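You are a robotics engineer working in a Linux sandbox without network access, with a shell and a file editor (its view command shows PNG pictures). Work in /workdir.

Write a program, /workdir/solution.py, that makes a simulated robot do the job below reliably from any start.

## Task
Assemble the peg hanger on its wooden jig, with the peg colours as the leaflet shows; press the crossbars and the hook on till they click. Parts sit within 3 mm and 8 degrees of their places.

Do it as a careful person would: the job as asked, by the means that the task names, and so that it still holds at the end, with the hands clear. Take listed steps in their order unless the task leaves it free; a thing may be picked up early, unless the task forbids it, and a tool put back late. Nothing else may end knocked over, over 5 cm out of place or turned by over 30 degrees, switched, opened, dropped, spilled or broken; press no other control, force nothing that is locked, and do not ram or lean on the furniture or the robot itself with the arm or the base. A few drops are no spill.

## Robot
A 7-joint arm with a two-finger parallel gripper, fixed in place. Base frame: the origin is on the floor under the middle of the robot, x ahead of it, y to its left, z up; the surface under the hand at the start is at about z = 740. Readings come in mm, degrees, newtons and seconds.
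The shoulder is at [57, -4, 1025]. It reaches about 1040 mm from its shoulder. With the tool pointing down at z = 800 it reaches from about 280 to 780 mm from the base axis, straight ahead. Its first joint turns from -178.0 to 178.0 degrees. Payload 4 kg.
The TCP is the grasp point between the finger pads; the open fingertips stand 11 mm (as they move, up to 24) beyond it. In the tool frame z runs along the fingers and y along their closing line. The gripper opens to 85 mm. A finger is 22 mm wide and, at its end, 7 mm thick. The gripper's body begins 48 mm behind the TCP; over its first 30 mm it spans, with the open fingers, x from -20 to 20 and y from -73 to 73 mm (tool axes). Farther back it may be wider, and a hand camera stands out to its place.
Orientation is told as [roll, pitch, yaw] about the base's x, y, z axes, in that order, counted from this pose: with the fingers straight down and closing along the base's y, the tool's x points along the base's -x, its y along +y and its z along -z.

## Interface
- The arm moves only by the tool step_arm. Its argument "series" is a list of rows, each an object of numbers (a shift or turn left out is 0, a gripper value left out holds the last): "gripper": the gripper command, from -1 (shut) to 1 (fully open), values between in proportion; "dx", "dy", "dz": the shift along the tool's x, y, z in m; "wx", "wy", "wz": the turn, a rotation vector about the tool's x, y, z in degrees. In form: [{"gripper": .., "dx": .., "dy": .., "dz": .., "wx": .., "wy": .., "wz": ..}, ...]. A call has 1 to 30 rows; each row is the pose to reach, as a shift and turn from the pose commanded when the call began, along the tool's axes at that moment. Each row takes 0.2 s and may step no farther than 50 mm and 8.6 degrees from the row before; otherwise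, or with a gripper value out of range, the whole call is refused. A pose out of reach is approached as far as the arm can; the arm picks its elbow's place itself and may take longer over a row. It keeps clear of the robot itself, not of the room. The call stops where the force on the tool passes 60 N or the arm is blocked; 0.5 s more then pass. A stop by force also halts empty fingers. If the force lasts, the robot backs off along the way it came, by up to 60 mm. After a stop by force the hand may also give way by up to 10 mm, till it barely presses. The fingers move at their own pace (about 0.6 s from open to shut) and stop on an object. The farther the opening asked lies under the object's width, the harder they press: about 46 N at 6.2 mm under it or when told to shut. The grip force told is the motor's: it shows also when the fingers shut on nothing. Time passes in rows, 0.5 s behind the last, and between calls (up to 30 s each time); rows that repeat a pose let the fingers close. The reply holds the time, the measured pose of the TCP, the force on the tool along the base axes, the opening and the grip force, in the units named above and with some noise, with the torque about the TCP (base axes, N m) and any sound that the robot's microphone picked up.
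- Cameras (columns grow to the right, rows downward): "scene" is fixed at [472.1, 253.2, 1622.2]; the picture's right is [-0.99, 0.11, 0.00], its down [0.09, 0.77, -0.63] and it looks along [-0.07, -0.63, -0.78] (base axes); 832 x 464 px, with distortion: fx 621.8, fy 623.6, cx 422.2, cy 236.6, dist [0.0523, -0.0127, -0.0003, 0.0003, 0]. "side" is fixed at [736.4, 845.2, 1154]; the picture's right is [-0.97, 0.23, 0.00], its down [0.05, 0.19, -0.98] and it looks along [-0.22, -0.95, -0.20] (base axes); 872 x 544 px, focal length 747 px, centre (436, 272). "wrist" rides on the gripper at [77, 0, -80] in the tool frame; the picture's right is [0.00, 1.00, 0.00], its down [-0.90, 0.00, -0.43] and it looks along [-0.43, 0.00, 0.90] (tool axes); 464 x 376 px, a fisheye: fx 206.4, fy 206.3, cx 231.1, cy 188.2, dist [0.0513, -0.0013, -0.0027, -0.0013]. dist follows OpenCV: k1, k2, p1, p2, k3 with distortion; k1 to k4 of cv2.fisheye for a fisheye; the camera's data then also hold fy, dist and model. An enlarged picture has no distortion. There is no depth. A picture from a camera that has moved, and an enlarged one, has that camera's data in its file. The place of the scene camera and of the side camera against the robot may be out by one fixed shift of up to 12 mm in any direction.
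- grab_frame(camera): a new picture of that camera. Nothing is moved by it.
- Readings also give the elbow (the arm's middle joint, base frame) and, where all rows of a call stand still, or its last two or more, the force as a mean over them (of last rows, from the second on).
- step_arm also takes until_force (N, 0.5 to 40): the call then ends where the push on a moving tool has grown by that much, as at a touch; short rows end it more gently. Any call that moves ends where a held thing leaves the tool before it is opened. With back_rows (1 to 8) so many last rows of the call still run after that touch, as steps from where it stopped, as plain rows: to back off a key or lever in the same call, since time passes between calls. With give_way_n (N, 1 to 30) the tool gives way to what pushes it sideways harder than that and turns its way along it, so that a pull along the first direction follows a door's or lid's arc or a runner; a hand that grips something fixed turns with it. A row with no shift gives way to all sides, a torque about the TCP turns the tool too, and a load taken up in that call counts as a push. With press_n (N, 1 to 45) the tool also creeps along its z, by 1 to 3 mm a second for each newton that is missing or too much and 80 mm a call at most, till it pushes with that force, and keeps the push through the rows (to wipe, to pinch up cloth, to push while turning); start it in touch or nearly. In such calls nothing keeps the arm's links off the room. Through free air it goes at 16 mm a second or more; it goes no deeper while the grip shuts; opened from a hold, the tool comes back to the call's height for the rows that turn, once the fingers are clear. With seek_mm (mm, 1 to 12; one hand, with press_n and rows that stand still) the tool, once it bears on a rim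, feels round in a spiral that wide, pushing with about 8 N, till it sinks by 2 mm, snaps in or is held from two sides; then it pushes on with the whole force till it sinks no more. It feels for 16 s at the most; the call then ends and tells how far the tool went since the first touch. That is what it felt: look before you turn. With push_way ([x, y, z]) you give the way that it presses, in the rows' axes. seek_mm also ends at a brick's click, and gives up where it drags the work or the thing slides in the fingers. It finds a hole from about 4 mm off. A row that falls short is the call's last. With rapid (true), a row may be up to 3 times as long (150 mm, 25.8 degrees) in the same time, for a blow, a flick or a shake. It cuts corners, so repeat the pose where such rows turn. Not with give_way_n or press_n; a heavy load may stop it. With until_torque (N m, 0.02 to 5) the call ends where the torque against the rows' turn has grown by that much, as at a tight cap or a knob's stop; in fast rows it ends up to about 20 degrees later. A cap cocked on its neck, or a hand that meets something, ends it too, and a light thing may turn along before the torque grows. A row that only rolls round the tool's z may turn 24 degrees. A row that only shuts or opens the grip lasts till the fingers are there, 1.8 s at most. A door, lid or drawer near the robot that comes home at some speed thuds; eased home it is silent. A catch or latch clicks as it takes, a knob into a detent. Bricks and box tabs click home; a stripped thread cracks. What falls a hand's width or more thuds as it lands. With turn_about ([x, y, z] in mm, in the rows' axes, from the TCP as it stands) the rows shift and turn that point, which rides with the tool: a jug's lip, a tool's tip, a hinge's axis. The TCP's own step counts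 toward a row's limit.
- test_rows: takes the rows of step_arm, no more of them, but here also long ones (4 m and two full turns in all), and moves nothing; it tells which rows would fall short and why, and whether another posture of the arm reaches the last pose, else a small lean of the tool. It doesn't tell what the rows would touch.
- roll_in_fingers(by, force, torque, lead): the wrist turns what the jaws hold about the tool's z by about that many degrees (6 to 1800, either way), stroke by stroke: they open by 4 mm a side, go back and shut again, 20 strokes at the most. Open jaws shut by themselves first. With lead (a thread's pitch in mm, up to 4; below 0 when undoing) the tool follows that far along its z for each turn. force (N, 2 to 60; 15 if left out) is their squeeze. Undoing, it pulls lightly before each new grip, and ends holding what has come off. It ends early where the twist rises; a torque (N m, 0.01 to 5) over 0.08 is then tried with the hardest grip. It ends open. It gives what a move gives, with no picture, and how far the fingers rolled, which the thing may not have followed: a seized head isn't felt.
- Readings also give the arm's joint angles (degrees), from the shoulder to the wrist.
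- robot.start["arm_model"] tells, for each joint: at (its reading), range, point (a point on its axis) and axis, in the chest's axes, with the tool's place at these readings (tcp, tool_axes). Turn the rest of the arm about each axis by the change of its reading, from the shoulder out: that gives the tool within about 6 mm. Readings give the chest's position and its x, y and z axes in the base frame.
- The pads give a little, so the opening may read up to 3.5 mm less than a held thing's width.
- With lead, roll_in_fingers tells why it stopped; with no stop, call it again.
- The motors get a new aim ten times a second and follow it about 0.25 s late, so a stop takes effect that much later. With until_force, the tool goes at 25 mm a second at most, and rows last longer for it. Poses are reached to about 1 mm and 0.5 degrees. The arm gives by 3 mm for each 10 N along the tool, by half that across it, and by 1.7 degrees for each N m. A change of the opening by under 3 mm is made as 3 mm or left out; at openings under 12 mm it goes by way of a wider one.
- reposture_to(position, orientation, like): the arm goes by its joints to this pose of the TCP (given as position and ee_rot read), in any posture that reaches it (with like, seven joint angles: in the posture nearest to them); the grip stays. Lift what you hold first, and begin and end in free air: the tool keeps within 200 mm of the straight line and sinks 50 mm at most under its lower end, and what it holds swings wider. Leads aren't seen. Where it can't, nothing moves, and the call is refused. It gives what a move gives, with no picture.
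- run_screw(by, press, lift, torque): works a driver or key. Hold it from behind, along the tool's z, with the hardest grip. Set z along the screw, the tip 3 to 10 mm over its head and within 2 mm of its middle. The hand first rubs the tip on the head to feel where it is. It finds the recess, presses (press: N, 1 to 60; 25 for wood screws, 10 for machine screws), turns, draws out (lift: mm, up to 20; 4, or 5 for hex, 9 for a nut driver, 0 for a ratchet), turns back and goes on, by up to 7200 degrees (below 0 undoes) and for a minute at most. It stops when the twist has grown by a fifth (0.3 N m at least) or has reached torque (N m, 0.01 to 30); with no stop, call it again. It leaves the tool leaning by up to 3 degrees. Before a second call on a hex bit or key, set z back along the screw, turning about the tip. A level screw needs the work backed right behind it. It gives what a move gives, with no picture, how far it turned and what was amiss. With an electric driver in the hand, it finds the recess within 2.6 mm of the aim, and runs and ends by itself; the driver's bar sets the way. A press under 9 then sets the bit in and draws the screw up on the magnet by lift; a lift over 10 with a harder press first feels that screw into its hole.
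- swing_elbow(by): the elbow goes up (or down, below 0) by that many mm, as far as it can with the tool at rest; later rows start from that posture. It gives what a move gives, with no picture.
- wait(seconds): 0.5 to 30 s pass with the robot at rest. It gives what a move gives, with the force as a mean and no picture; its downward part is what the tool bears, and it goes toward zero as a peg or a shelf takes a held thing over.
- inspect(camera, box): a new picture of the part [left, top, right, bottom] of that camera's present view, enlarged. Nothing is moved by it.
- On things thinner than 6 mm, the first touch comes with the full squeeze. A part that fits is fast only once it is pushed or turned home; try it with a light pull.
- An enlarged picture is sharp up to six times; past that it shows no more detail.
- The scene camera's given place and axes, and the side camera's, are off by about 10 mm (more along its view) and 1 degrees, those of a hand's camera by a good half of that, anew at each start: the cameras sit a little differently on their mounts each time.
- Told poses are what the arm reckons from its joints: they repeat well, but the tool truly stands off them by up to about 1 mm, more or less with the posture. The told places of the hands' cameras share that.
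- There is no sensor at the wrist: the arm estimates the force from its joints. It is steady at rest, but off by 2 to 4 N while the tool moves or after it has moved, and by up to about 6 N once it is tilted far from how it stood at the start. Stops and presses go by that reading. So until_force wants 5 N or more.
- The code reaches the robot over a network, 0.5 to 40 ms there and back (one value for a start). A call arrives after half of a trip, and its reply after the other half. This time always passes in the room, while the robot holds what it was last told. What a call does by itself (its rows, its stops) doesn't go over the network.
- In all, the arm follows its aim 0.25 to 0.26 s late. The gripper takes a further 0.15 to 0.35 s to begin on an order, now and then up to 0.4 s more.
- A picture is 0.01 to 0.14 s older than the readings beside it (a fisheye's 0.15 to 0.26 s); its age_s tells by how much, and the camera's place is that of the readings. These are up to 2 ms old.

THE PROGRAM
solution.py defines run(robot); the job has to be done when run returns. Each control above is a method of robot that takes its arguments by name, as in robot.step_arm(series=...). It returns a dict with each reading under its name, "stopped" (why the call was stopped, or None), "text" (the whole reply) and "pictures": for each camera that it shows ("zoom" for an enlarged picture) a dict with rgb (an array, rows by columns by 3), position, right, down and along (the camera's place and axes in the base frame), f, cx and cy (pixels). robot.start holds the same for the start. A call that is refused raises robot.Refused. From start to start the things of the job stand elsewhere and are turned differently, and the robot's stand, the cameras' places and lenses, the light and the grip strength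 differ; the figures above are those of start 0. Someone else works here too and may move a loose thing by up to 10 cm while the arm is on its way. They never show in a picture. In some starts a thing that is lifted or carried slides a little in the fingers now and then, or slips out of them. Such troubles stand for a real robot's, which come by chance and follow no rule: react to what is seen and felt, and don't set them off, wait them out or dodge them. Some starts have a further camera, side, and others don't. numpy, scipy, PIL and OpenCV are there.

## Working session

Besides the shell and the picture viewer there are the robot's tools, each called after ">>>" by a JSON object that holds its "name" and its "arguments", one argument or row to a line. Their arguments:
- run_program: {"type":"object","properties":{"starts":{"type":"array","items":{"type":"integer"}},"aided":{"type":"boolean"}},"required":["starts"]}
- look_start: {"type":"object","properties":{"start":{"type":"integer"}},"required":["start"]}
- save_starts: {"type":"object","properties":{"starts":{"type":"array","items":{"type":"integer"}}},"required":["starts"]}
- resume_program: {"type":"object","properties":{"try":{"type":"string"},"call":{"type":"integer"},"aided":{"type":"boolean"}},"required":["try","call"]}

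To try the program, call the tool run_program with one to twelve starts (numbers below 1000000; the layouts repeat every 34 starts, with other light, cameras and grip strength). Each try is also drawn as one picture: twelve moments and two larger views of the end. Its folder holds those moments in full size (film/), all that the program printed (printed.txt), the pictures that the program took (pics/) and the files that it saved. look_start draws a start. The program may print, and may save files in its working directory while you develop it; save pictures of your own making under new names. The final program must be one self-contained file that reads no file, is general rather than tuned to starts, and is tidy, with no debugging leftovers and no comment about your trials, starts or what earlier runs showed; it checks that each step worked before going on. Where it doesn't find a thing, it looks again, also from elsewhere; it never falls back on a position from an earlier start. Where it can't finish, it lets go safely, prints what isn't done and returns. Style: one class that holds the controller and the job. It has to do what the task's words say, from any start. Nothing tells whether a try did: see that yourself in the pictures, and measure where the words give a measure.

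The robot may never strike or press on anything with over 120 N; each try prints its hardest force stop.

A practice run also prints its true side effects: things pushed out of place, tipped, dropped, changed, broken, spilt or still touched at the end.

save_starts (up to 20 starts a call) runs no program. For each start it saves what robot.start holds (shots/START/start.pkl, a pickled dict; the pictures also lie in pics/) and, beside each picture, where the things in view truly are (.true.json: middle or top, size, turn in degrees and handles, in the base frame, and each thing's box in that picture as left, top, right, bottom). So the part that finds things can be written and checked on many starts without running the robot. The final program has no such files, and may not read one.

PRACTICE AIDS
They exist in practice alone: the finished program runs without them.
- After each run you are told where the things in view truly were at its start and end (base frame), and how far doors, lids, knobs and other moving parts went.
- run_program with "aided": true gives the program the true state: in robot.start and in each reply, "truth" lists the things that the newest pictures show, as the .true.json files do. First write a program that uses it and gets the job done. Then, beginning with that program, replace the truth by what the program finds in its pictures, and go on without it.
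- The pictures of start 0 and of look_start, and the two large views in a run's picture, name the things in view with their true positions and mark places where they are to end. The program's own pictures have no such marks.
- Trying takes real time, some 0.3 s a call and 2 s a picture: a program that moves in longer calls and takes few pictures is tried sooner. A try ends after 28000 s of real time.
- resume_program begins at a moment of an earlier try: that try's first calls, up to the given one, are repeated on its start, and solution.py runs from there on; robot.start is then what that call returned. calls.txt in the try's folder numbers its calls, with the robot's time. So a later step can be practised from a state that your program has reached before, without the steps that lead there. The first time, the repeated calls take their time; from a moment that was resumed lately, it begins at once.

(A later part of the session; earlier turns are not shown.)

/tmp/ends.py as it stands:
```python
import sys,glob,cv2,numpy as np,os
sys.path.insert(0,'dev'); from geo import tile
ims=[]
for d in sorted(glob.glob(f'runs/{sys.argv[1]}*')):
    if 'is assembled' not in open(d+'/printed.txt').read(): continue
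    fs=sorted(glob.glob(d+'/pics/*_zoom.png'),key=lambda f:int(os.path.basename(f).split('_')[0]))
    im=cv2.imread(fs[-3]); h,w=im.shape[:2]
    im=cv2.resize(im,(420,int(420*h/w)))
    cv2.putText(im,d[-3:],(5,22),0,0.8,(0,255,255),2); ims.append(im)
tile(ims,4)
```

View /workdir/v/a.png

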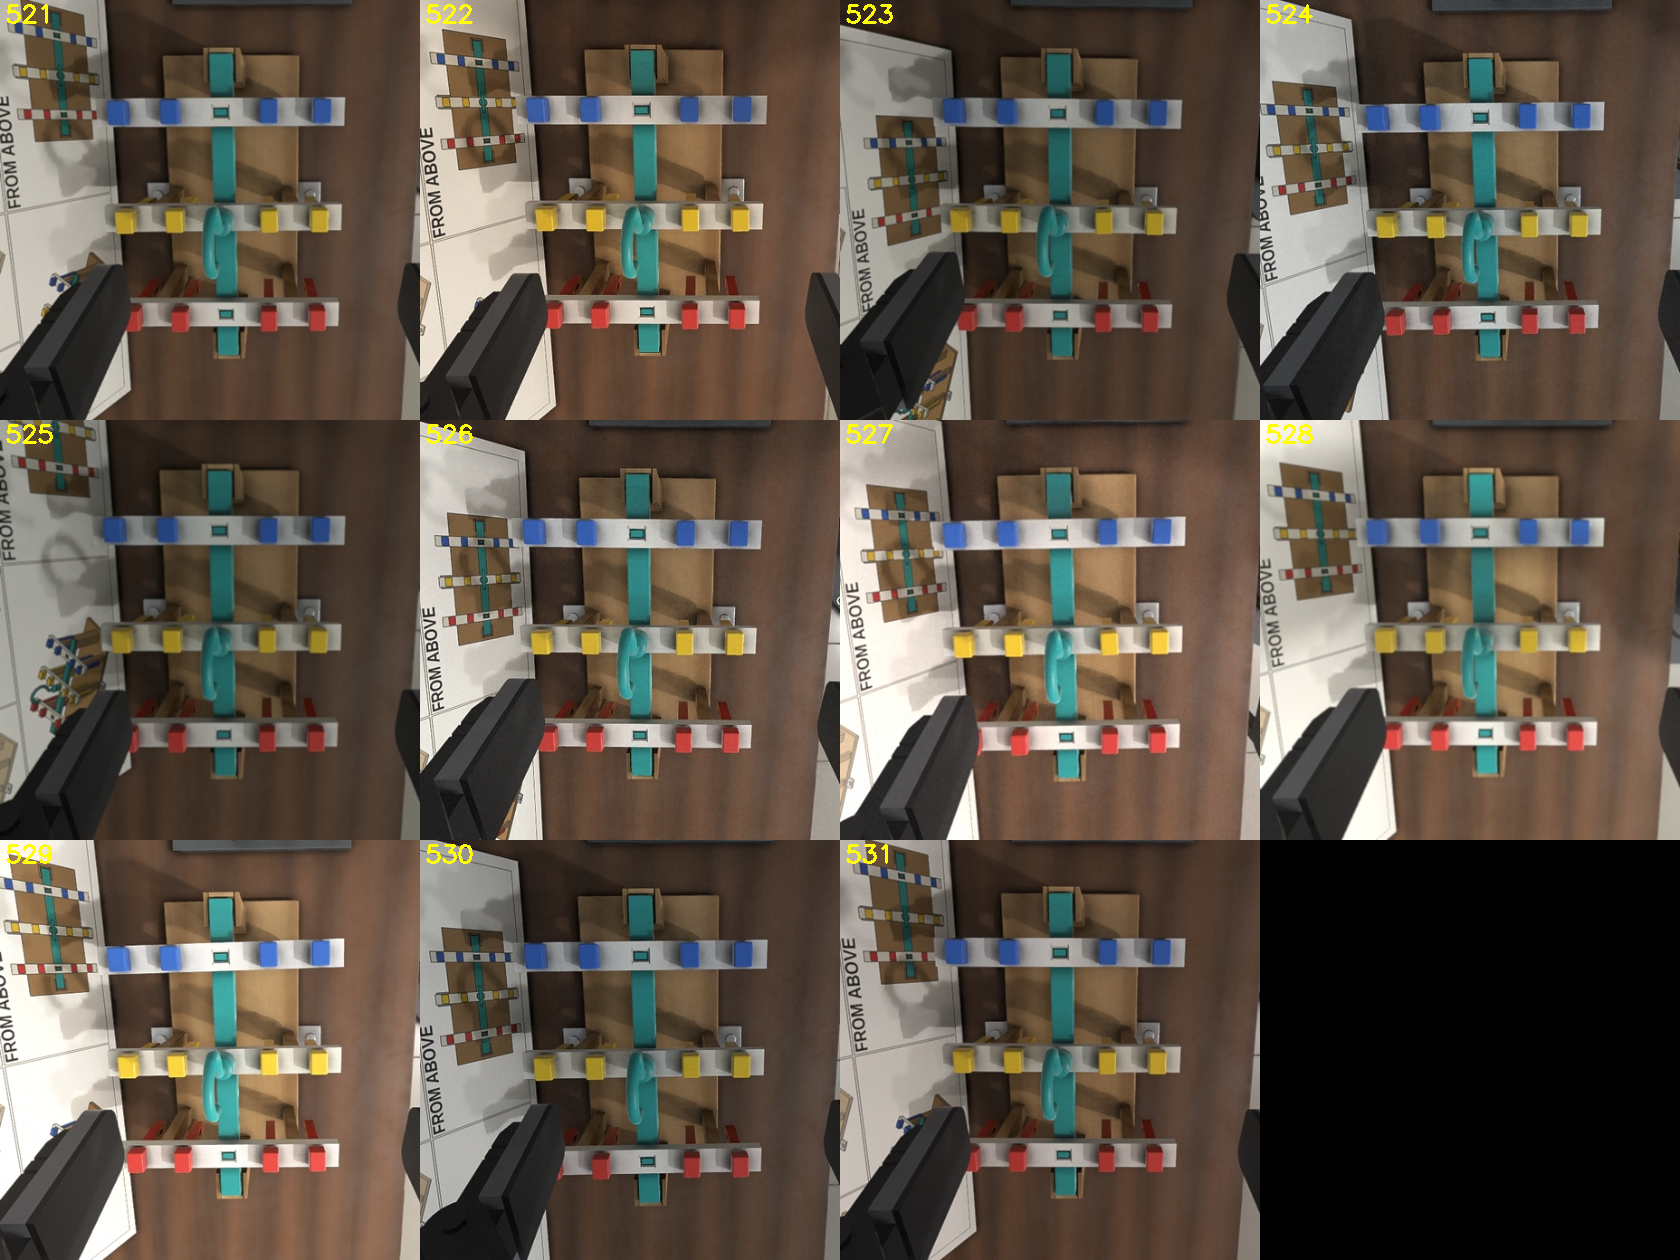

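View /workdir/runs/087_start523/film.png

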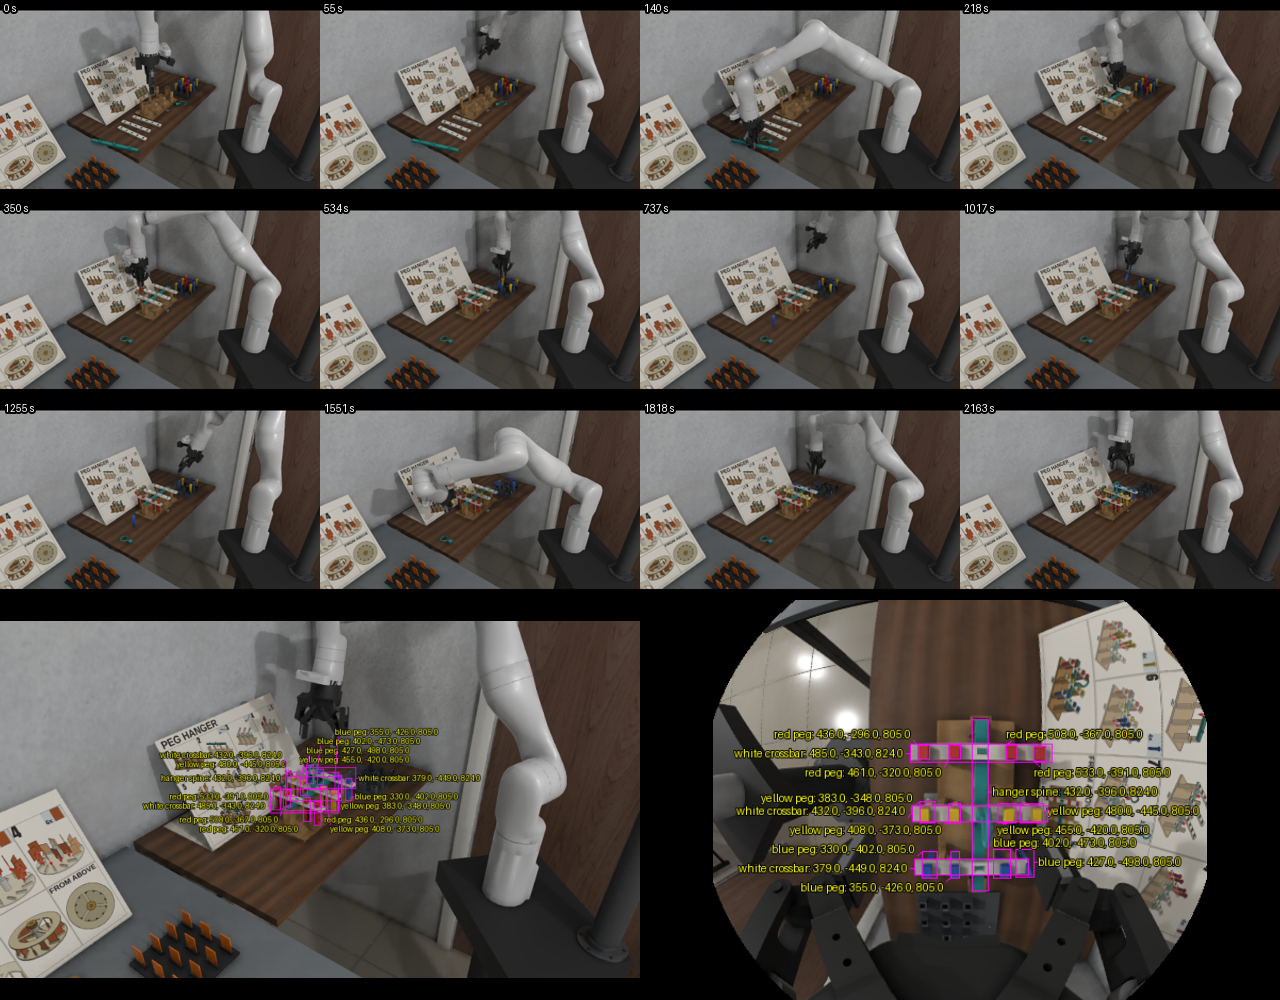

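>>> {"name": "run_program", "arguments": {
  "starts": [532,533,534,535,536,537,538,539,540,541,542]
}}

```text
start 532: the program ran to its end; ended at 684 s after 389 calls; force stops 0; side effects: none; picture: runs/088_start532/film.png
truly, at the start (base frame, mm): hanger spine middle [634.0, -282.0, 754.0], turned -48.0 degrees; red peg middle [202.0, -626.0, 779.0], turned -135.0 degrees; red peg middle [202.0, -569.0, 779.0], turned -135.0 degrees; red peg middle [174.0, -711.0, 779.0], turned -135.0 degrees; red peg middle [174.0, -654.0, 779.0], turned -135.0 degrees; yellow peg middle [117.0, -654.0, 779.0], turned -135.0 degrees; yellow peg middle [258.0, -626.0, 779.0], turned -135.0 degrees; yellow peg middle [173.0, -597.0, 779.0], turned -135.0 degrees; yellow peg middle [202.0, -682.0, 779.0], turned -135.0 degrees; blue peg middle [230.0, -654.0, 779.0], turned -135.0 degrees; blue peg middle [145.0, -626.0, 779.0], turned -135.0 degrees; blue peg middle [230.0, -597.0, 779.0], turned -135.0 degrees; blue peg middle [145.0, -682.0, 779.0], turned -135.0 degrees; white crossbar middle [478.0, -316.0, 744.0], turned -135.0 degrees; white crossbar middle [540.0, -322.0, 744.0], turned -135.0 degrees; white crossbar middle [576.0, -290.0, 744.0], turned -140.0 degrees
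truly, at the end (base frame, mm): hanger spine middle [396.0, -503.0, 824.0], turned -135.0 degrees; red peg middle [473.0, -473.0, 805.0], turned -135.0 degrees; red peg middle [497.0, -498.0, 805.0], turned -135.0 degrees; red peg middle [401.0, -402.0, 805.0], turned -134.0 degrees; red peg middle [426.0, -426.0, 805.0], turned -135.0 degrees; yellow peg middle [373.0, -479.0, 805.0], turned -135.0 degrees; yellow peg middle [444.0, -550.0, 805.0], turned -134.0 degrees; yellow peg middle [419.0, -526.0, 805.0], turned -135.0 degrees; yellow peg middle [348.0, -455.0, 805.0], turned -135.0 degrees; blue peg middle [367.0, -579.0, 805.0], turned -135.0 degrees; blue peg middle [320.0, -532.0, 805.0], turned -135.0 degrees; blue peg middle [392.0, -603.0, 805.0], turned 45.0 degrees; blue peg middle [295.0, -508.0, 805.0], turned -135.0 degrees; white crossbar middle [396.0, -503.0, 824.0], turned -135.0 degrees; white crossbar middle [343.0, -556.0, 824.0], turned -135.0 degrees; white crossbar middle [449.0, -450.0, 824.0], turned -135.0 degrees
The hanger is assembled.

start 533: the program ran to its end; ended at 784 s after 410 calls; force stops 0; side effects: none; picture: runs/088_start533/film.png
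truly, at the start (base frame, mm): hanger spine middle [617.0, -198.0, 754.0], turned -43.0 degrees; red peg middle [166.0, -520.0, 779.0], turned -135.0 degrees; red peg middle [166.0, -463.0, 779.0], turned -135.0 degrees; red peg middle [138.0, -605.0, 779.0], turned -135.0 degrees; red peg middle [138.0, -548.0, 779.0], turned -135.0 degrees; yellow peg middle [82.0, -548.0, 779.0], turned -135.0 degrees; yellow peg middle [223.0, -520.0, 779.0], turned -135.0 degrees; yellow peg middle [138.0, -491.0, 779.0], turned -135.0 degrees; yellow peg middle [166.0, -576.0, 779.0], turned -135.0 degrees; blue peg middle [195.0, -548.0, 779.0], turned -135.0 degrees; blue peg middle [110.0, -520.0, 779.0], turned -135.0 degrees; blue peg middle [195.0, -491.0, 779.0], turned -135.0 degrees; blue peg middle [110.0, -576.0, 779.0], turned -135.0 degrees; white crossbar middle [505.0, -261.0, 744.0], turned 46.0 degrees; white crossbar middle [690.0, -212.0, 744.0], turned 43.0 degrees; white crossbar middle [548.0, -219.0, 744.0], turned -118.0 degrees
truly, at the end (base frame, mm): hanger spine middle [361.0, -396.0, 824.0], turned 45.0 degrees; red peg middle [438.0, -366.0, 805.0], turned -135.0 degrees; red peg middle [463.0, -391.0, 805.0], turned -134.0 degrees; red peg middle [366.0, -295.0, 805.0], turned -135.0 degrees; red peg middle [391.0, -320.0, 805.0], turned -134.0 degrees; yellow peg middle [313.0, -348.0, 805.0], turned -135.0 degrees; yellow peg middle [410.0, -444.0, 805.0], turned -134.0 degrees; yellow peg middle [385.0, -419.0, 805.0], turned -135.0 degrees; yellow peg middle [338.0, -373.0, 805.0], turned -135.0 degrees; blue peg middle [332.0, -472.0, 805.0], turned -135.0 degrees; blue peg middle [285.0, -425.0, 805.0], turned -136.0 degrees; blue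 peg middle [357.0, -497.0, 805.0], turned -132.0 degrees; blue peg middle [260.0, -401.0, 805.0], turned -134.0 degrees; white crossbar middle [308.0, -449.0, 824.0], turned 45.0 degrees; white crossbar middle [361.0, -396.0, 824.0], turned 45.0 degrees; white crossbar middle [414.0, -343.0, 824.0], turned -135.0 degrees
The hanger is assembled.

start 534: the program ran to its end; ended at 730 s after 401 calls; force stops 0; side effects: none; picture: runs/088_start534/film.png
truly, at the start (base frame, mm): hanger spine middle [816.0, -181.0, 754.0], turned 166.0 degrees; red peg middle [343.0, -555.0, 779.0], turned -135.0 degrees; red peg middle [343.0, -498.0, 779.0], turned -135.0 degrees; red peg middle [315.0, -640.0, 779.0], turned -135.0 degrees; red peg middle [315.0, -583.0, 779.0], turned -135.0 degrees; yellow peg middle [258.0, -583.0, 779.0], turned -135.0 degrees; yellow peg middle [400.0, -555.0, 779.0], turned -135.0 degrees; yellow peg middle [315.0, -527.0, 779.0], turned -135.0 degrees; yellow peg middle [343.0, -612.0, 779.0], turned -135.0 degrees; blue peg middle [371.0, -583.0, 779.0], turned -135.0 degrees; blue peg middle [287.0, -555.0, 779.0], turned -135.0 degrees; blue peg middle [371.0, -527.0, 779.0], turned -135.0 degrees; blue peg middle [287.0, -612.0, 779.0], turned -135.0 degrees; white crossbar middle [620.0, -315.0, 744.0], turned -132.0 degrees; white crossbar middle [659.0, -275.0, 744.0], turned -137.0 degrees; white crossbar middle [688.0, -242.0, 744.0], turned -139.0 degrees
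truly, at the end (base frame, mm): hanger spine middle [538.0, -431.0, 824.0], turned 45.0 degrees; red peg middle [614.0, -402.0, 805.0], turned -135.0 degrees; red peg middle [639.0, -426.0, 805.0], turned -136.0 degrees; red peg middle [543.0, -331.0, 805.0], turned -135.0 degrees; red peg middle [568.0, -355.0, 805.0], turned -135.0 degrees; yellow peg middle [490.0, -383.0, 805.0], turned -135.0 degrees; yellow peg middle [586.0, -480.0, 805.0], turned -135.0 degrees; yellow peg middle [561.0, -455.0, 805.0], turned -136.0 degrees; yellow peg middle [515.0, -408.0, 805.0], turned -135.0 degrees; blue peg middle [509.0, -508.0, 805.0], turned -135.0 degrees; blue peg middle [462.0, -462.0, 805.0], turned -135.0 degrees; blue peg middle [533.0, -532.0, 805.0], turned -135.0 degrees; blue peg middle [437.0, -437.0, 805.0], turned -135.0 degrees; white crossbar middle [591.0, -378.0, 824.0], turned -135.0 degrees; white crossbar middle [485.0, -485.0, 824.0], turned -135.0 degrees; white crossbar middle [538.0, -431.0, 824.0], turned -135.0 degrees
The hanger is assembled.

start 535: the program ran to its end; ended at 758 s after 419 calls; force stops 0; side effects: none; picture: runs/088_start535/film.png
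truly, at the start (base frame, mm): hanger spine middle [732.0, -220.0, 754.0], turned -40.0 degrees; red peg middle [237.0, -520.0, 779.0], turned -135.0 degrees; red peg middle [237.0, -463.0, 779.0], turned -135.0 degrees; red peg middle [209.0, -605.0, 779.0], turned -135.0 degrees; red peg middle [209.0, -548.0, 779.0], turned -135.0 degrees; yellow peg middle [152.0, -548.0, 779.0], turned -135.0 degrees; yellow peg middle [293.0, -520.0, 779.0], turned -135.0 degrees; yellow peg middle [209.0, -491.0, 779.0], turned -135.0 degrees; yellow peg middle [237.0, -576.0, 779.0], turned -135.0 degrees; blue peg middle [265.0, -548.0, 779.0], turned -135.0 degrees; blue peg middle [180.0, -520.0, 779.0], turned -135.0 degrees; blue peg middle [265.0, -491.0, 779.0], turned -135.0 degrees; blue peg middle [180.0, -576.0, 779.0], turned -135.0 degrees; white crossbar middle [537.0, -261.0, 744.0], turned -131.0 degrees; white crossbar middle [306.0, -359.0, 744.0], turned 149.0 degrees; white crossbar middle [614.0, -211.0, 744.0], turned 47.0 degrees
truly, at the end (base frame, mm): hanger spine middle [432.0, -396.0, 824.0], turned -135.0 degrees; red peg middle [508.0, -366.0, 805.0], turned -135.0 degrees; red peg middle [533.0, -391.0, 805.0], turned -135.0 degrees; red peg middle [437.0, -294.0, 805.0], turned -135.0 degrees; red peg middle [462.0, -320.0, 805.0], turned -135.0 degrees; yellow peg middle [384.0, -348.0, 805.0], turned -135.0 degrees; yellow peg middle [480.0, -444.0, 805.0], turned -136.0 degrees; yellow peg middle [455.0, -420.0, 805.0], turned -135.0 degrees; yellow peg middle [409.0, -373.0, 805.0], turned -134.0 degrees; blue peg middle [402.0, -473.0, 805.0], turned -134.0 degrees; blue peg middle [355.0, -426.0, 805.0], turned -135.0 degrees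; blue peg middle [427.0, -497.0, 805.0], turned -135.0 degrees; blue peg middle [331.0, -401.0, 805.0], turned -135.0 degrees; white crossbar middle [379.0, -449.0, 824.0], turned -135.0 degrees; white crossbar middle [485.0, -343.0, 824.0], turned -135.0 degrees; white crossbar middle [432.0, -396.0, 824.0], turned 45.0 degrees
the fingers met something near the crossbar
The hanger is assembled.

start 536: the program ran to its end; ended at 744 s after 409 calls; force stops 1, the hardest at 60 N; side effects: none; picture: runs/088_start536/film.png
truly, at the start (base frame, mm): hanger spine middle [677.0, -101.0, 754.0], turned 131.0 degrees; red peg middle [237.0, -449.0, 779.0], turned -135.0 degrees; red peg middle [237.0, -392.0, 779.0], turned -135.0 degrees; red peg middle [209.0, -534.0, 779.0], turned -135.0 degrees; red peg middle [209.0, -477.0, 779.0], turned -135.0 degrees; yellow peg middle [152.0, -477.0, 779.0], turned -135.0 degrees; yellow peg middle [294.0, -449.0, 779.0], turned -135.0 degrees; yellow peg middle [209.0, -421.0, 779.0], turned -135.0 degrees; yellow peg middle [237.0, -505.0, 779.0], turned -135.0 degrees; blue peg middle [265.0, -477.0, 779.0], turned -135.0 degrees; blue peg middle [180.0, -449.0, 779.0], turned -135.0 degrees; blue peg middle [265.0, -421.0, 779.0], turned -135.0 degrees; blue peg middle [181.0, -506.0, 779.0], turned -135.0 degrees; white crossbar middle [533.0, -195.0, 744.0], turned -130.0 degrees; white crossbar middle [374.0, -190.0, 744.0], turned 137.0 degrees; white crossbar middle [598.0, -94.0, 744.0], turned -139.0 degrees
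truly, at the end (base frame, mm): hanger spine middle [432.0, -326.0, 824.0], turned 45.0 degrees; red peg middle [533.0, -320.0, 805.0], turned -135.0 degrees; red peg middle [436.0, -224.0, 805.0], turned -134.0 degrees; red peg middle [461.0, -249.0, 805.0], turned -136.0 degrees; red peg middle [508.0, -296.0, 805.0], turned -136.0 degrees; yellow peg middle [408.0, -302.0, 805.0], turned -134.0 degrees; yellow peg middle [480.0, -374.0, 805.0], turned -135.0 degrees; yellow peg middle [384.0, -277.0, 805.0], turned -135.0 degrees; yellow peg middle [455.0, -349.0, 805.0], turned -135.0 degrees; blue peg middle [402.0, -402.0, 805.0], turned -135.0 degrees; blue peg middle [355.0, -355.0, 805.0], turned -135.0 degrees; blue peg middle [427.0, -427.0, 805.0], turned -135.0 degrees; blue peg middle [331.0, -331.0, 805.0], turned -135.0 degrees; white crossbar middle [432.0, -326.0, 824.0], turned -135.0 degrees; white crossbar middle [379.0, -379.0, 824.0], turned 45.0 degrees; white crossbar middle [485.0, -273.0, 824.0], turned -135.0 degrees
The hanger is assembled.

start 537: the program ran to its end; ended at 819 s after 432 calls; force stops 0; side effects: none; picture: runs/088_start537/film.png
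truly, at the start (base frame, mm): hanger spine middle [854.0, -281.0, 754.0], turned -39.0 degrees; red peg middle [343.0, -555.0, 779.0], turned -135.0 degrees; red peg middle [343.0, -499.0, 779.0], turned -135.0 degrees; red peg middle [315.0, -640.0, 779.0], turned -135.0 degrees; red peg middle [315.0, -583.0, 779.0], turned -135.0 degrees; yellow peg middle [258.0, -583.0, 779.0], turned -135.0 degrees; yellow peg middle [400.0, -555.0, 779.0], turned -135.0 degrees; yellow peg middle [315.0, -527.0, 779.0], turned -135.0 degrees; yellow peg middle [343.0, -612.0, 779.0], turned -135.0 degrees; blue peg middle [371.0, -583.0, 779.0], turned -135.0 degrees; blue peg middle [286.0, -555.0, 779.0], turned -135.0 degrees; blue peg middle [371.0, -527.0, 779.0], turned -135.0 degrees; blue peg middle [286.0, -612.0, 779.0], turned -135.0 degrees; white crossbar middle [614.0, -268.0, 744.0], turned 52.0 degrees; white crossbar middle [660.0, -250.0, 744.0], turned -135.0 degrees; white crossbar middle [750.0, -257.0, 744.0], turned -140.0 degrees
truly, at the end (base frame, mm): hanger spine middle [538.0, -431.0, 824.0], turned -135.0 degrees; red peg middle [615.0, -402.0, 805.0], turned -135.0 degrees; red peg middle [639.0, -426.0, 805.0], turned -134.0 degrees; red peg middle [543.0, -330.0, 805.0], turned -135.0 degrees; red peg middle [568.0, -355.0, 805.0], turned -135.0 degrees; yellow peg middle [490.0, -383.0, 805.0], turned -133.0 degrees; yellow peg middle [586.0, -479.0, 805.0], turned -135.0 degrees; yellow peg middle [561.0, -455.0, 805.0], turned -135.0 degrees; yellow peg middle [514.0, -408.0, 805.0], turned -135.0 degrees; blue peg middle [508.0, -508.0, 805.0], turned -135.0 degrees; blue peg middle [461.0, -461.0, 805.0], turned -135.0 degrees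; blue peg middle [533.0, -532.0, 805.0], turned -135.0 degrees; blue peg middle [437.0, -436.0, 805.0], turned -135.0 degrees; white crossbar middle [591.0, -378.0, 824.0], turned 45.0 degrees; white crossbar middle [538.0, -431.0, 824.0], turned -135.0 degrees; white crossbar middle [485.0, -484.0, 824.0], turned -135.0 degrees
the spine is not where it should be
The hanger is assembled.

start 538: the program ran to its end; ended at 982 s after 503 calls; force stops 0; side effects: none; picture: runs/088_start538/film.png
truly, at the start (base frame, mm): hanger spine middle [776.0, -345.0, 754.0], turned -40.0 degrees; red peg middle [272.0, -626.0, 779.0], turned -135.0 degrees; red peg middle [272.0, -569.0, 779.0], turned -135.0 degrees; red peg middle [244.0, -711.0, 779.0], turned -135.0 degrees; red peg middle [244.0, -654.0, 779.0], turned -135.0 degrees; yellow peg middle [188.0, -654.0, 779.0], turned -135.0 degrees; yellow peg middle [329.0, -626.0, 779.0], turned -135.0 degrees; yellow peg middle [244.0, -597.0, 779.0], turned -135.0 degrees; yellow peg middle [273.0, -682.0, 779.0], turned -135.0 degrees; blue peg middle [301.0, -654.0, 779.0], turned -135.0 degrees; blue peg middle [216.0, -626.0, 779.0], turned -135.0 degrees; blue peg middle [301.0, -597.0, 779.0], turned -135.0 degrees; blue peg middle [216.0, -682.0, 779.0], turned -135.0 degrees; white crossbar middle [589.0, -382.0, 744.0], turned -149.0 degrees; white crossbar middle [385.0, -422.0, 744.0], turned 128.0 degrees; white crossbar middle [618.0, -276.0, 744.0], turned -133.0 degrees
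truly, at the end (base frame, mm): hanger spine middle [467.0, -503.0, 824.0], turned -135.0 degrees; red peg middle [543.0, -473.0, 805.0], turned -135.0 degrees; red peg middle [568.0, -497.0, 805.0], turned -135.0 degrees; red peg middle [472.0, -401.0, 805.0], turned -135.0 degrees; red peg middle [496.0, -426.0, 805.0], turned -135.0 degrees; yellow peg middle [444.0, -480.0, 805.0], turned -134.0 degrees; yellow peg middle [515.0, -551.0, 805.0], turned -135.0 degrees; yellow peg middle [491.0, -526.0, 805.0], turned -135.0 degrees; yellow peg middle [419.0, -455.0, 805.0], turned -135.0 degrees; blue peg middle [391.0, -533.0, 805.0], turned -135.0 degrees; blue peg middle [437.0, -579.0, 805.0], turned 45.0 degrees; blue peg middle [462.0, -604.0, 805.0], turned -135.0 degrees; blue peg middle [365.0, -507.0, 805.0], turned -135.0 degrees; white crossbar middle [414.0, -556.0, 824.0], turned -135.0 degrees; white crossbar middle [520.0, -449.0, 824.0], turned 45.0 degrees; white crossbar middle [467.0, -503.0, 824.0], turned -135.0 degrees
the hook is not where it should be
the hook cannot be made out in the fingers
The hanger is assembled.

start 539: the program ran to its end; ended at 634 s after 374 calls; force stops 0; side effects: none; picture: runs/088_start539/film.png
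truly, at the start (base frame, mm): hanger spine middle [750.0, -187.0, 754.0], turned -52.0 degrees; red peg middle [343.0, -555.0, 779.0], turned -135.0 degrees; red peg middle [343.0, -499.0, 779.0], turned -135.0 degrees; red peg middle [315.0, -640.0, 779.0], turned -135.0 degrees; red peg middle [315.0, -583.0, 779.0], turned -135.0 degrees; yellow peg middle [258.0, -583.0, 779.0], turned -135.0 degrees; yellow peg middle [400.0, -555.0, 779.0], turned -135.0 degrees; yellow peg middle [315.0, -527.0, 779.0], turned -135.0 degrees; yellow peg middle [343.0, -612.0, 779.0], turned -135.0 degrees; blue peg middle [371.0, -583.0, 779.0], turned -135.0 degrees; blue peg middle [286.0, -555.0, 779.0], turned -135.0 degrees; blue peg middle [371.0, -527.0, 779.0], turned -135.0 degrees; blue peg middle [286.0, -612.0, 779.0], turned -135.0 degrees; white crossbar middle [638.0, -274.0, 744.0], turned -135.0 degrees; white crossbar middle [692.0, -251.0, 744.0], turned -133.0 degrees; white crossbar middle [732.0, -237.0, 744.0], turned -135.0 degrees
truly, at the end (base frame, mm): hanger spine middle [538.0, -432.0, 824.0], turned -135.0 degrees; red peg middle [614.0, -402.0, 805.0], turned -135.0 degrees; red peg middle [639.0, -426.0, 805.0], turned -135.0 degrees; red peg middle [543.0, -331.0, 805.0], turned -135.0 degrees; red peg middle [567.0, -355.0, 805.0], turned -135.0 degrees; yellow peg middle [489.0, -383.0, 805.0], turned -135.0 degrees; yellow peg middle [586.0, -480.0, 805.0], turned -135.0 degrees; yellow peg middle [561.0, -455.0, 805.0], turned -135.0 degrees; yellow peg middle [514.0, -408.0, 805.0], turned -135.0 degrees; blue peg middle [508.0, -508.0, 805.0], turned -135.0 degrees; blue peg middle [461.0, -462.0, 805.0], turned -135.0 degrees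; blue peg middle [533.0, -533.0, 805.0], turned -135.0 degrees; blue peg middle [436.0, -437.0, 805.0], turned -134.0 degrees; white crossbar middle [591.0, -379.0, 824.0], turned -135.0 degrees; white crossbar middle [538.0, -432.0, 824.0], turned -135.0 degrees; white crossbar middle [485.0, -485.0, 824.0], turned -135.0 degrees
The hanger is assembled.

start 540: the program ran to its end; ended at 756 s after 438 calls; force stops 0; side effects: none; picture: runs/088_start540/film.png
truly, at the start (base frame, mm): hanger spine middle [598.0, -219.0, 754.0], turned -33.0 degrees; red peg middle [202.0, -626.0, 779.0], turned -135.0 degrees; red peg middle [202.0, -569.0, 779.0], turned -135.0 degrees; red peg middle [174.0, -711.0, 779.0], turned -135.0 degrees; red peg middle [174.0, -654.0, 779.0], turned -135.0 degrees; yellow peg middle [117.0, -654.0, 779.0], turned -135.0 degrees; yellow peg middle [258.0, -626.0, 779.0], turned -135.0 degrees; yellow peg middle [173.0, -597.0, 779.0], turned -135.0 degrees; yellow peg middle [202.0, -682.0, 779.0], turned -135.0 degrees; blue peg middle [230.0, -654.0, 779.0], turned -135.0 degrees; blue peg middle [145.0, -626.0, 779.0], turned -135.0 degrees; blue peg middle [230.0, -597.0, 779.0], turned -135.0 degrees; blue peg middle [145.0, -682.0, 779.0], turned -135.0 degrees; white crossbar middle [545.0, -361.0, 744.0], turned -117.0 degrees; white crossbar middle [430.0, -285.0, 744.0], turned 148.0 degrees; white crossbar middle [591.0, -307.0, 744.0], turned -135.0 degrees
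truly, at the end (base frame, mm): hanger spine middle [396.0, -503.0, 824.0], turned -135.0 degrees; red peg middle [472.0, -473.0, 805.0], turned -135.0 degrees; red peg middle [497.0, -498.0, 805.0], turned -134.0 degrees; red peg middle [401.0, -402.0, 805.0], turned -134.0 degrees; red peg middle [426.0, -426.0, 805.0], turned -135.0 degrees; yellow peg middle [373.0, -480.0, 805.0], turned -135.0 degrees; yellow peg middle [444.0, -551.0, 805.0], turned -135.0 degrees; yellow peg middle [419.0, -526.0, 805.0], turned -136.0 degrees; yellow peg middle [348.0, -455.0, 805.0], turned -135.0 degrees; blue peg middle [366.0, -579.0, 805.0], turned -136.0 degrees; blue peg middle [320.0, -532.0, 805.0], turned -135.0 degrees; blue peg middle [392.0, -603.0, 805.0], turned 45.0 degrees; blue peg middle [295.0, -508.0, 805.0], turned -135.0 degrees; white crossbar middle [396.0, -503.0, 824.0], turned -135.0 degrees; white crossbar middle [449.0, -450.0, 824.0], turned -135.0 degrees; white crossbar middle [343.0, -556.0, 824.0], turned -135.0 degrees
the arm was stopped on its way (stopped in row 5: the held thing left the tool; the commanded pose is now the measured one)
the arm was stopped on its way (stopped in row 1: the held thing left the tool; the commanded pose is now the measured one)
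The hanger is assembled.

start 541: the program ran to its end; ended at 715 s after 407 calls; force stops 0; side effects: none; picture: runs/088_start541/film.png
truly, at the start (base frame, mm): hanger spine middle [709.0, -301.0, 754.0], turned -34.0 degrees; red peg middle [237.0, -590.0, 779.0], turned -135.0 degrees; red peg middle [237.0, -534.0, 779.0], turned -135.0 degrees; red peg middle [209.0, -675.0, 779.0], turned -135.0 degrees; red peg middle [209.0, -619.0, 779.0], turned -135.0 degrees; yellow peg middle [152.0, -619.0, 779.0], turned -135.0 degrees; yellow peg middle [294.0, -590.0, 779.0], turned -135.0 degrees; yellow peg middle [209.0, -562.0, 779.0], turned -135.0 degrees; yellow peg middle [237.0, -647.0, 779.0], turned -135.0 degrees; blue peg middle [265.0, -619.0, 779.0], turned -135.0 degrees; blue peg middle [181.0, -590.0, 779.0], turned -135.0 degrees; blue peg middle [265.0, -562.0, 779.0], turned -135.0 degrees; blue peg middle [181.0, -647.0, 779.0], turned -135.0 degrees; white crossbar middle [525.0, -343.0, 744.0], turned -141.0 degrees; white crossbar middle [563.0, -284.0, 744.0], turned -137.0 degrees; white crossbar middle [328.0, -407.0, 744.0], turned -40.0 degrees
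truly, at the end (base frame, mm): hanger spine middle [432.0, -467.0, 824.0], turned -135.0 degrees; red peg middle [508.0, -437.0, 805.0], turned -135.0 degrees; red peg middle [533.0, -462.0, 805.0], turned -134.0 degrees; red peg middle [437.0, -366.0, 805.0], turned -135.0 degrees; red peg middle [461.0, -391.0, 805.0], turned -135.0 degrees; yellow peg middle [383.0, -419.0, 805.0], turned -136.0 degrees; yellow peg middle [480.0, -515.0, 805.0], turned -135.0 degrees; yellow peg middle [455.0, -491.0, 805.0], turned -135.0 degrees; yellow peg middle [408.0, -444.0, 805.0], turned -135.0 degrees; blue peg middle [402.0, -544.0, 805.0], turned -135.0 degrees; blue peg middle [355.0, -497.0, 805.0], turned -135.0 degrees; blue peg middle [426.0, -568.0, 805.0], turned -135.0 degrees; blue peg middle [331.0, -472.0, 805.0], turned -137.0 degrees; white crossbar middle [432.0, -467.0, 824.0], turned -135.0 degrees; white crossbar middle [379.0, -520.0, 824.0], turned -135.0 degrees; white crossbar middle [485.0, -414.0, 824.0], turned 45.0 degrees
The hanger is assembled.

start 542: the program ran to its end; ended at 726 s after 393 calls; force stops 0; side effects: none; picture: runs/088_start542/film.png
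truly, at the start (base frame, mm): hanger spine middle [683.0, -235.0, 754.0], turned -49.0 degrees; red peg middle [272.0, -626.0, 779.0], turned -135.0 degrees; red peg middle [272.0, -569.0, 779.0], turned -135.0 degrees; red peg middle [244.0, -711.0, 779.0], turned -135.0 degrees; red peg middle [244.0, -654.0, 779.0], turned -135.0 degrees; yellow peg middle [188.0, -654.0, 779.0], turned -135.0 degrees; yellow peg middle [329.0, -626.0, 779.0], turned -135.0 degrees; yellow peg middle [244.0, -597.0, 779.0], turned -135.0 degrees; yellow peg middle [273.0, -682.0, 779.0], turned -135.0 degrees; blue peg middle [301.0, -654.0, 779.0], turned -135.0 degrees; blue peg middle [216.0, -626.0, 779.0], turned -135.0 degrees; blue peg middle [301.0, -597.0, 779.0], turned -135.0 degrees; blue peg middle [216.0, -682.0, 779.0], turned -135.0 degrees; white crossbar middle [571.0, -384.0, 744.0], turned -126.0 degrees; white crossbar middle [615.0, -350.0, 744.0], turned -138.0 degrees; white crossbar middle [653.0, -272.0, 744.0], turned -139.0 degrees
truly, at the end (base frame, mm): hanger spine middle [467.0, -503.0, 824.0], turned -135.0 degrees; red peg middle [543.0, -473.0, 805.0], turned -135.0 degrees; red peg middle [568.0, -498.0, 805.0], turned -134.0 degrees; red peg middle [472.0, -402.0, 805.0], turned -135.0 degrees; red peg middle [496.0, -427.0, 805.0], turned -135.0 degrees; yellow peg middle [444.0, -479.0, 805.0], turned -135.0 degrees; yellow peg middle [515.0, -551.0, 805.0], turned -135.0 degrees; yellow peg middle [490.0, -526.0, 805.0], turned -136.0 degrees; yellow peg middle [419.0, -454.0, 805.0], turned -135.0 degrees; blue peg middle [391.0, -532.0, 805.0], turned -135.0 degrees; blue peg middle [437.0, -579.0, 805.0], turned 45.0 degrees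; blue peg middle [462.0, -604.0, 805.0], turned -135.0 degrees; blue peg middle [366.0, -507.0, 805.0], turned -135.0 degrees; white crossbar middle [520.0, -449.0, 824.0], turned -135.0 degrees; white crossbar middle [467.0, -503.0, 824.0], turned -135.0 degrees; white crossbar middle [414.0, -556.0, 824.0], turned -135.0 degrees
The hanger is assembled.
```

```bash
cd /workdir && python /tmp/ends.py 088 && grep -n -i "stopped" runs/088_start536/calls.txt | cut -c1-330 | grep -v -i "until\|grown" | head; echo; head -5 runs/088_start536/calls.txt | cut -c1-300; echo; for r in 086 087 088; do for d in runs/${r}_*; do echo -n "$(basename $d) slips=$(grep -c 'left the tool' $d/printed.txt) clicks=$(grep -c -i 'click' $d/calls.txt); "; done; echo; done
```

```text
1 5.5 s step_arm
2 6.2 s step_arm
3 6.2 s inspect
4 8.4 s step_arm
5 8.5 s inspect

086_start509 slips=0 clicks=0; 086_start510 slips=0 clicks=0; 086_start511 slips=0 clicks=0; 086_start512 slips=0 clicks=0; 086_start513 slips=1 clicks=0; 086_start514 slips=0 clicks=0; 086_start515 slips=0 clicks=0; 086_start516 slips=1 clicks=0; 086_start517 slips=1 clicks=0; 086_start518 slips=1 clicks=0; 086_start519 slips=1 clicks=0; 086_start520 slips=0 clicks=0; 
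087_start521 slips=0 clicks=0; 087_start522 slips=0 clicks=0; 087_start523 slips=5 clicks=0; 087_start524 slips=0 clicks=0; 087_start525 slips=0 clicks=0; 087_start526 slips=2 clicks=0; 087_start527 slips=1 clicks=0; 087_start528 slips=0 clicks=0; 087_start529 slips=0 clicks=0; 087_start530 slips=0 clicks=0; 087_start531 slips=0 clicks=0; 
088_start532 slips=0 clicks=0; 088_start533 slips=0 clicks=0; 088_start534 slips=0 clicks=0; 088_start535 slips=0 clicks=0; 088_start536 slips=0 clicks=0; 088_start537 slips=0 clicks=0; 088_start538 slips=0 clicks=0; 088_start539 slips=0 clicks=0; 088_start540 slips=2 clicks=0; 088_start541 slips=0 clicks=0; 088_start542 slips=0 clicks=0; 
```

View /workdir/v/a.png

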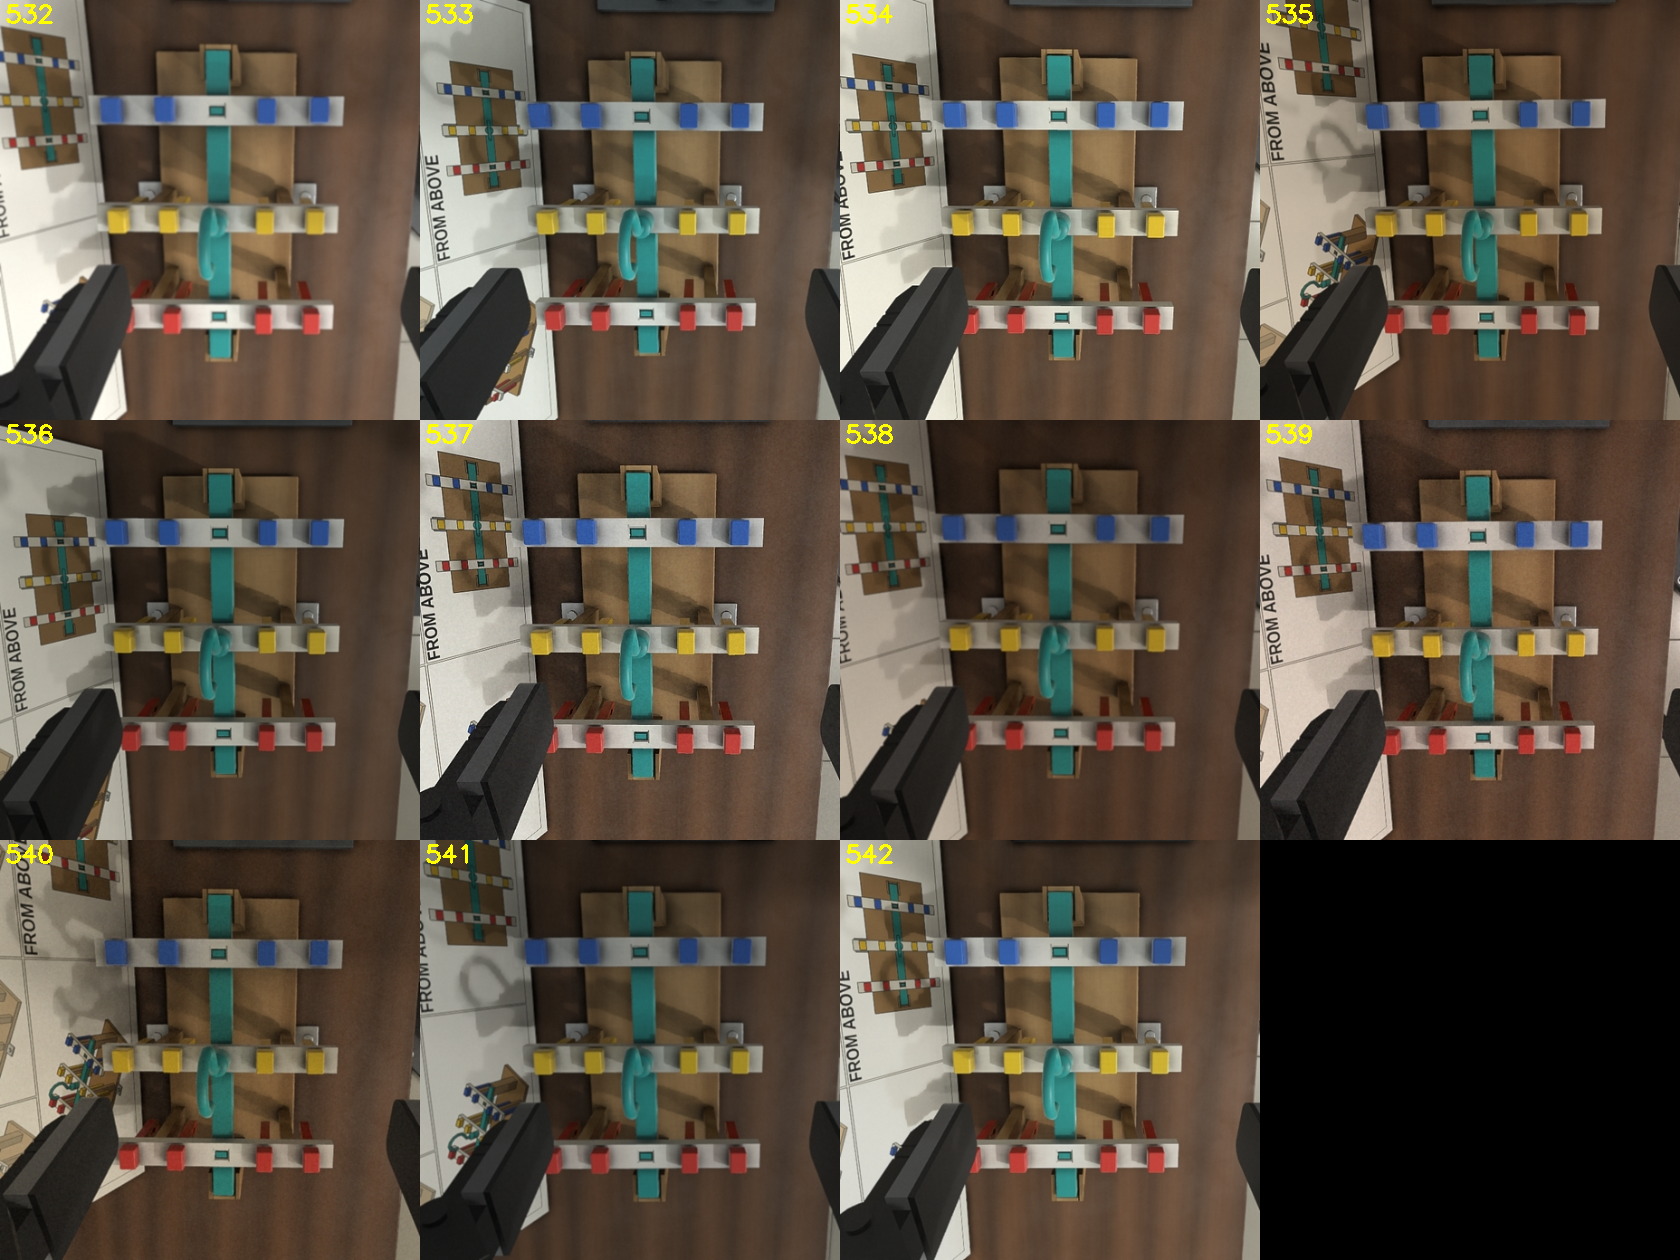

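```bash
cd /workdir && cmp solution.py runs/088_start542/solution.py && echo "same as last run" && wc -l solution.py && grep -n -E "^(import|from|class|def) " solution.py && grep -n -i -E "open\(|imwrite|imread|pickle|np\.load|np\.save|truth|debug|TODO|start [0-9]|earlier run|trial" solution.py | head; awk 'length>100' solution.py | wc -l
```

```text
same as last run
1944 solution.py
7:import itertools
8:import re
9:from types import SimpleNamespace
11:import cv2
12:import numpy as np
13:from numpy.linalg import inv, norm
14:from scipy.ndimage import distance_transform_edt, gaussian_filter1d
15:from scipy.spatial.transform import Rotation
22:def pose(at=(0, 0, 0), turn=(0, 0, 0)):
30:def frame(at, y, z):
39:def unit(v):
43:def apply(m, points):
47:def turn_of(m):
51:def nudged(m, step, pivot):
56:def raised(m, height):
60:def backed(tool, distance):
64:def upright(tool):
68:def distance(a, b):
72:def angle(a, b, about):
76:def slant(direction, reference=Z):
83:def block(x, y, z, bevel=0.0):
91:def rod(start, end, radius, bevel=0.0):
102:def boxes(solids, m=np.eye(4), grow=0.0):
114:def moved(m, rows):
118:def corners(rows):
122:def lowest(rows):
126:def gap(first, second, most=25.0):
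144:def free_share(eye, points, rows):
155:def grown(rows, margin):
159:def space(low, high, step=(2.5, 2.5, 4)):
165:def plan_view(rows, area):
174:def shoved(points, walls, starts, ends, radius):
197:def looked_up(image, places):
219:def tip_reach(opening):
224:def finger_boxes(opening):
242:def shape(name, colour, solids, on=(), off=(), rests=(), variants=(), sites=(), **traits):
263:def site(at, across, width, depth, cost=0.0, spare=10.0, most_tilt=90):
269:def gripping(kind, m, grip):
288:def held_by(tool, m, site):
296:def rested(kind, m, floor):
303:def spun(about, turn):
307:def grid(xs, ys, zs):
373:def peg_shape(colour):
395:def ring_ray(degrees):
420:def hanger_shape(spine, riders):
444:def new_thing(kind, m, spread):
448:def new_step(kind, seat, on):
452:def cheapest_first(options):
456:def middle_of(thing):
460:def room_to_hanger(thing):
464:def white_balance(rgb):
474:def colour_map(rgb, colour):
495:class Trouble(Exception):
500:class Assembler:
1943:def run(robot):
0
```

```bash
cd /workdir && awk '{$1="";$2="";$3="";print}' runs/088_start536/calls.txt | sort | uniq -c; grep -n -E "click|stopped" solution.py | cut -c1-140; ls runs/088_start536/film; cat dev/build.py; cat dev/m_full.py
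```

```text
    103    inspect
      2    reposture_to
    304    step_arm
257:                           rims=np.zeros((0, 2, 3)), top_edges_only=False, clicks=False,
368:    top_edges_only=True, entry=19.0, clicks=True, push=28.0, straddle=18.0, shoulder=BAR_HEIGHT,
406:    rests=[(0, 0, 0), (95, 0, 0), (-95, 0, 0)], likes=[np.eye(4)], entry=11.0, clicks=True,
514:        self.clicked = self.parked = False
529:        for sound in re.findall("snap|click|pop", str(reply.get("heard"))):
530:            self.clicked = sound != "pop"
531:        return reply["stopped"]
534:        """Leads the tool through the poses; tells why it was stopped, if it was.
546:            stopped, self.aim = self.note(self.robot.step_arm(series=rows, **options)), m
547:            if stopped or distance(self.tool, m) > 45:
549:                return stopped or "out of reach"
557:        stopped = self.drive(poses + poses[-1:] * 2, opening)
558:        if stopped:
559:            raise Trouble(f"the arm was stopped on its way ({stopped})")
670:        stopped = self.drive(poses[1:] + [target] * 2, until_force=8)
671:        return bool(stopped) or distance(self.tool, target) > 2.2
1444:        """Pushes down harder and harder till a click is heard or that force is reached."""
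1446:            if self.clicked or self.push - self.idle_push > most:
1453:        """Pushes a thing down into its seat with the fingertips, hard if it has to click."""
1459:        self.feel((backed(tool, 15 + kind.drop), 5), (backed(tool, -3 if kind.clicks else 1), 2))
1460:        self.press(48 if kind.clicks else 0)
1526:            return not self.feel((tool(kind.entry - 4), 1.2)) or (kind.clicks and self.seek())
1532:            self.clicked = False
1534:                target[:2, 3] = (self.tool @ self.grip)[:2, 3] if kind.clicks else target[:2, 3]
1537:                if self.clicked or (self.tool @ self.grip)[2, 3] - target[2, 3] < kind.drop + 4.5:
1695:        """Carries out a step and makes sure, by its click or by a look, that its part is home."""
1701:            if kind is HOOK and not self.clicked:
1702:                raise Trouble("the hook does not click")
1704:            if not self.clicked:
1705:                seen_home = self.height_over(thing, place) < 3 and not kind.clicks
1706:                if not seen_home and (kind.clicks or kind.drop):
1708:                    seen_home = not kind.clicks and self.height_over(thing, place) < 4.5
1710:            if self.clicked or seen_home:
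1714:            raise Trouble("the crossbar does not click with this face up")
00_0s.png
01_24s.png
02_58s.png
03_110s.png
04_141s.png
05_179s.png
06_235s.png
07_296s.png
08_371s.png
09_467s.png
10_616s.png
11_744s.png
import sys,glob
src=''.join(open(f).read() for f in sorted(glob.glob('src/*.py')))
mode=sys.argv[1] if len(sys.argv)>1 else 'dev'
if mode!='final':
    src+=open('dev/debug.py').read()
    src+=open(sys.argv[2]).read() if len(sys.argv)>2 else 'def MAIN(job): job.run()\n'
compile(src,'solution.py','exec'); open('solution.py','w').write(src); print(len(src.split('\n')),'lines')
import ast,builtins,re
tree=ast.parse(src); names=set(dir(builtins))
for n in ast.walk(tree):
    if isinstance(n,ast.Name) and isinstance(n.ctx,ast.Store): names.add(n.id)
    elif isinstance(n,(ast.FunctionDef,ast.ClassDef)): names.add(n.name)
    elif isinstance(n,ast.arg): names.add(n.arg)
    elif isinstance(n,ast.alias): names.add((n.asname or n.name).split('.')[0])
    elif isinstance(n,ast.ExceptHandler): names.add(n.name)
print('unknown names',{n.id for n in ast.walk(tree) if isinstance(n,ast.Name)}-names)
attrs={n.attr for n in ast.walk(tree) if isinstance(n,ast.Attribute) and isinstance(n.value,ast.Name) and n.value.id=='self'}
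have={n.attr for n in ast.walk(tree) if isinstance(n,ast.Attribute) and isinstance(n.ctx,ast.Store)}|names
print('unknown attrs',attrs-have)
def MAIN(job):
    global SETBACKS
    SETBACKS=16
    job.run()
```

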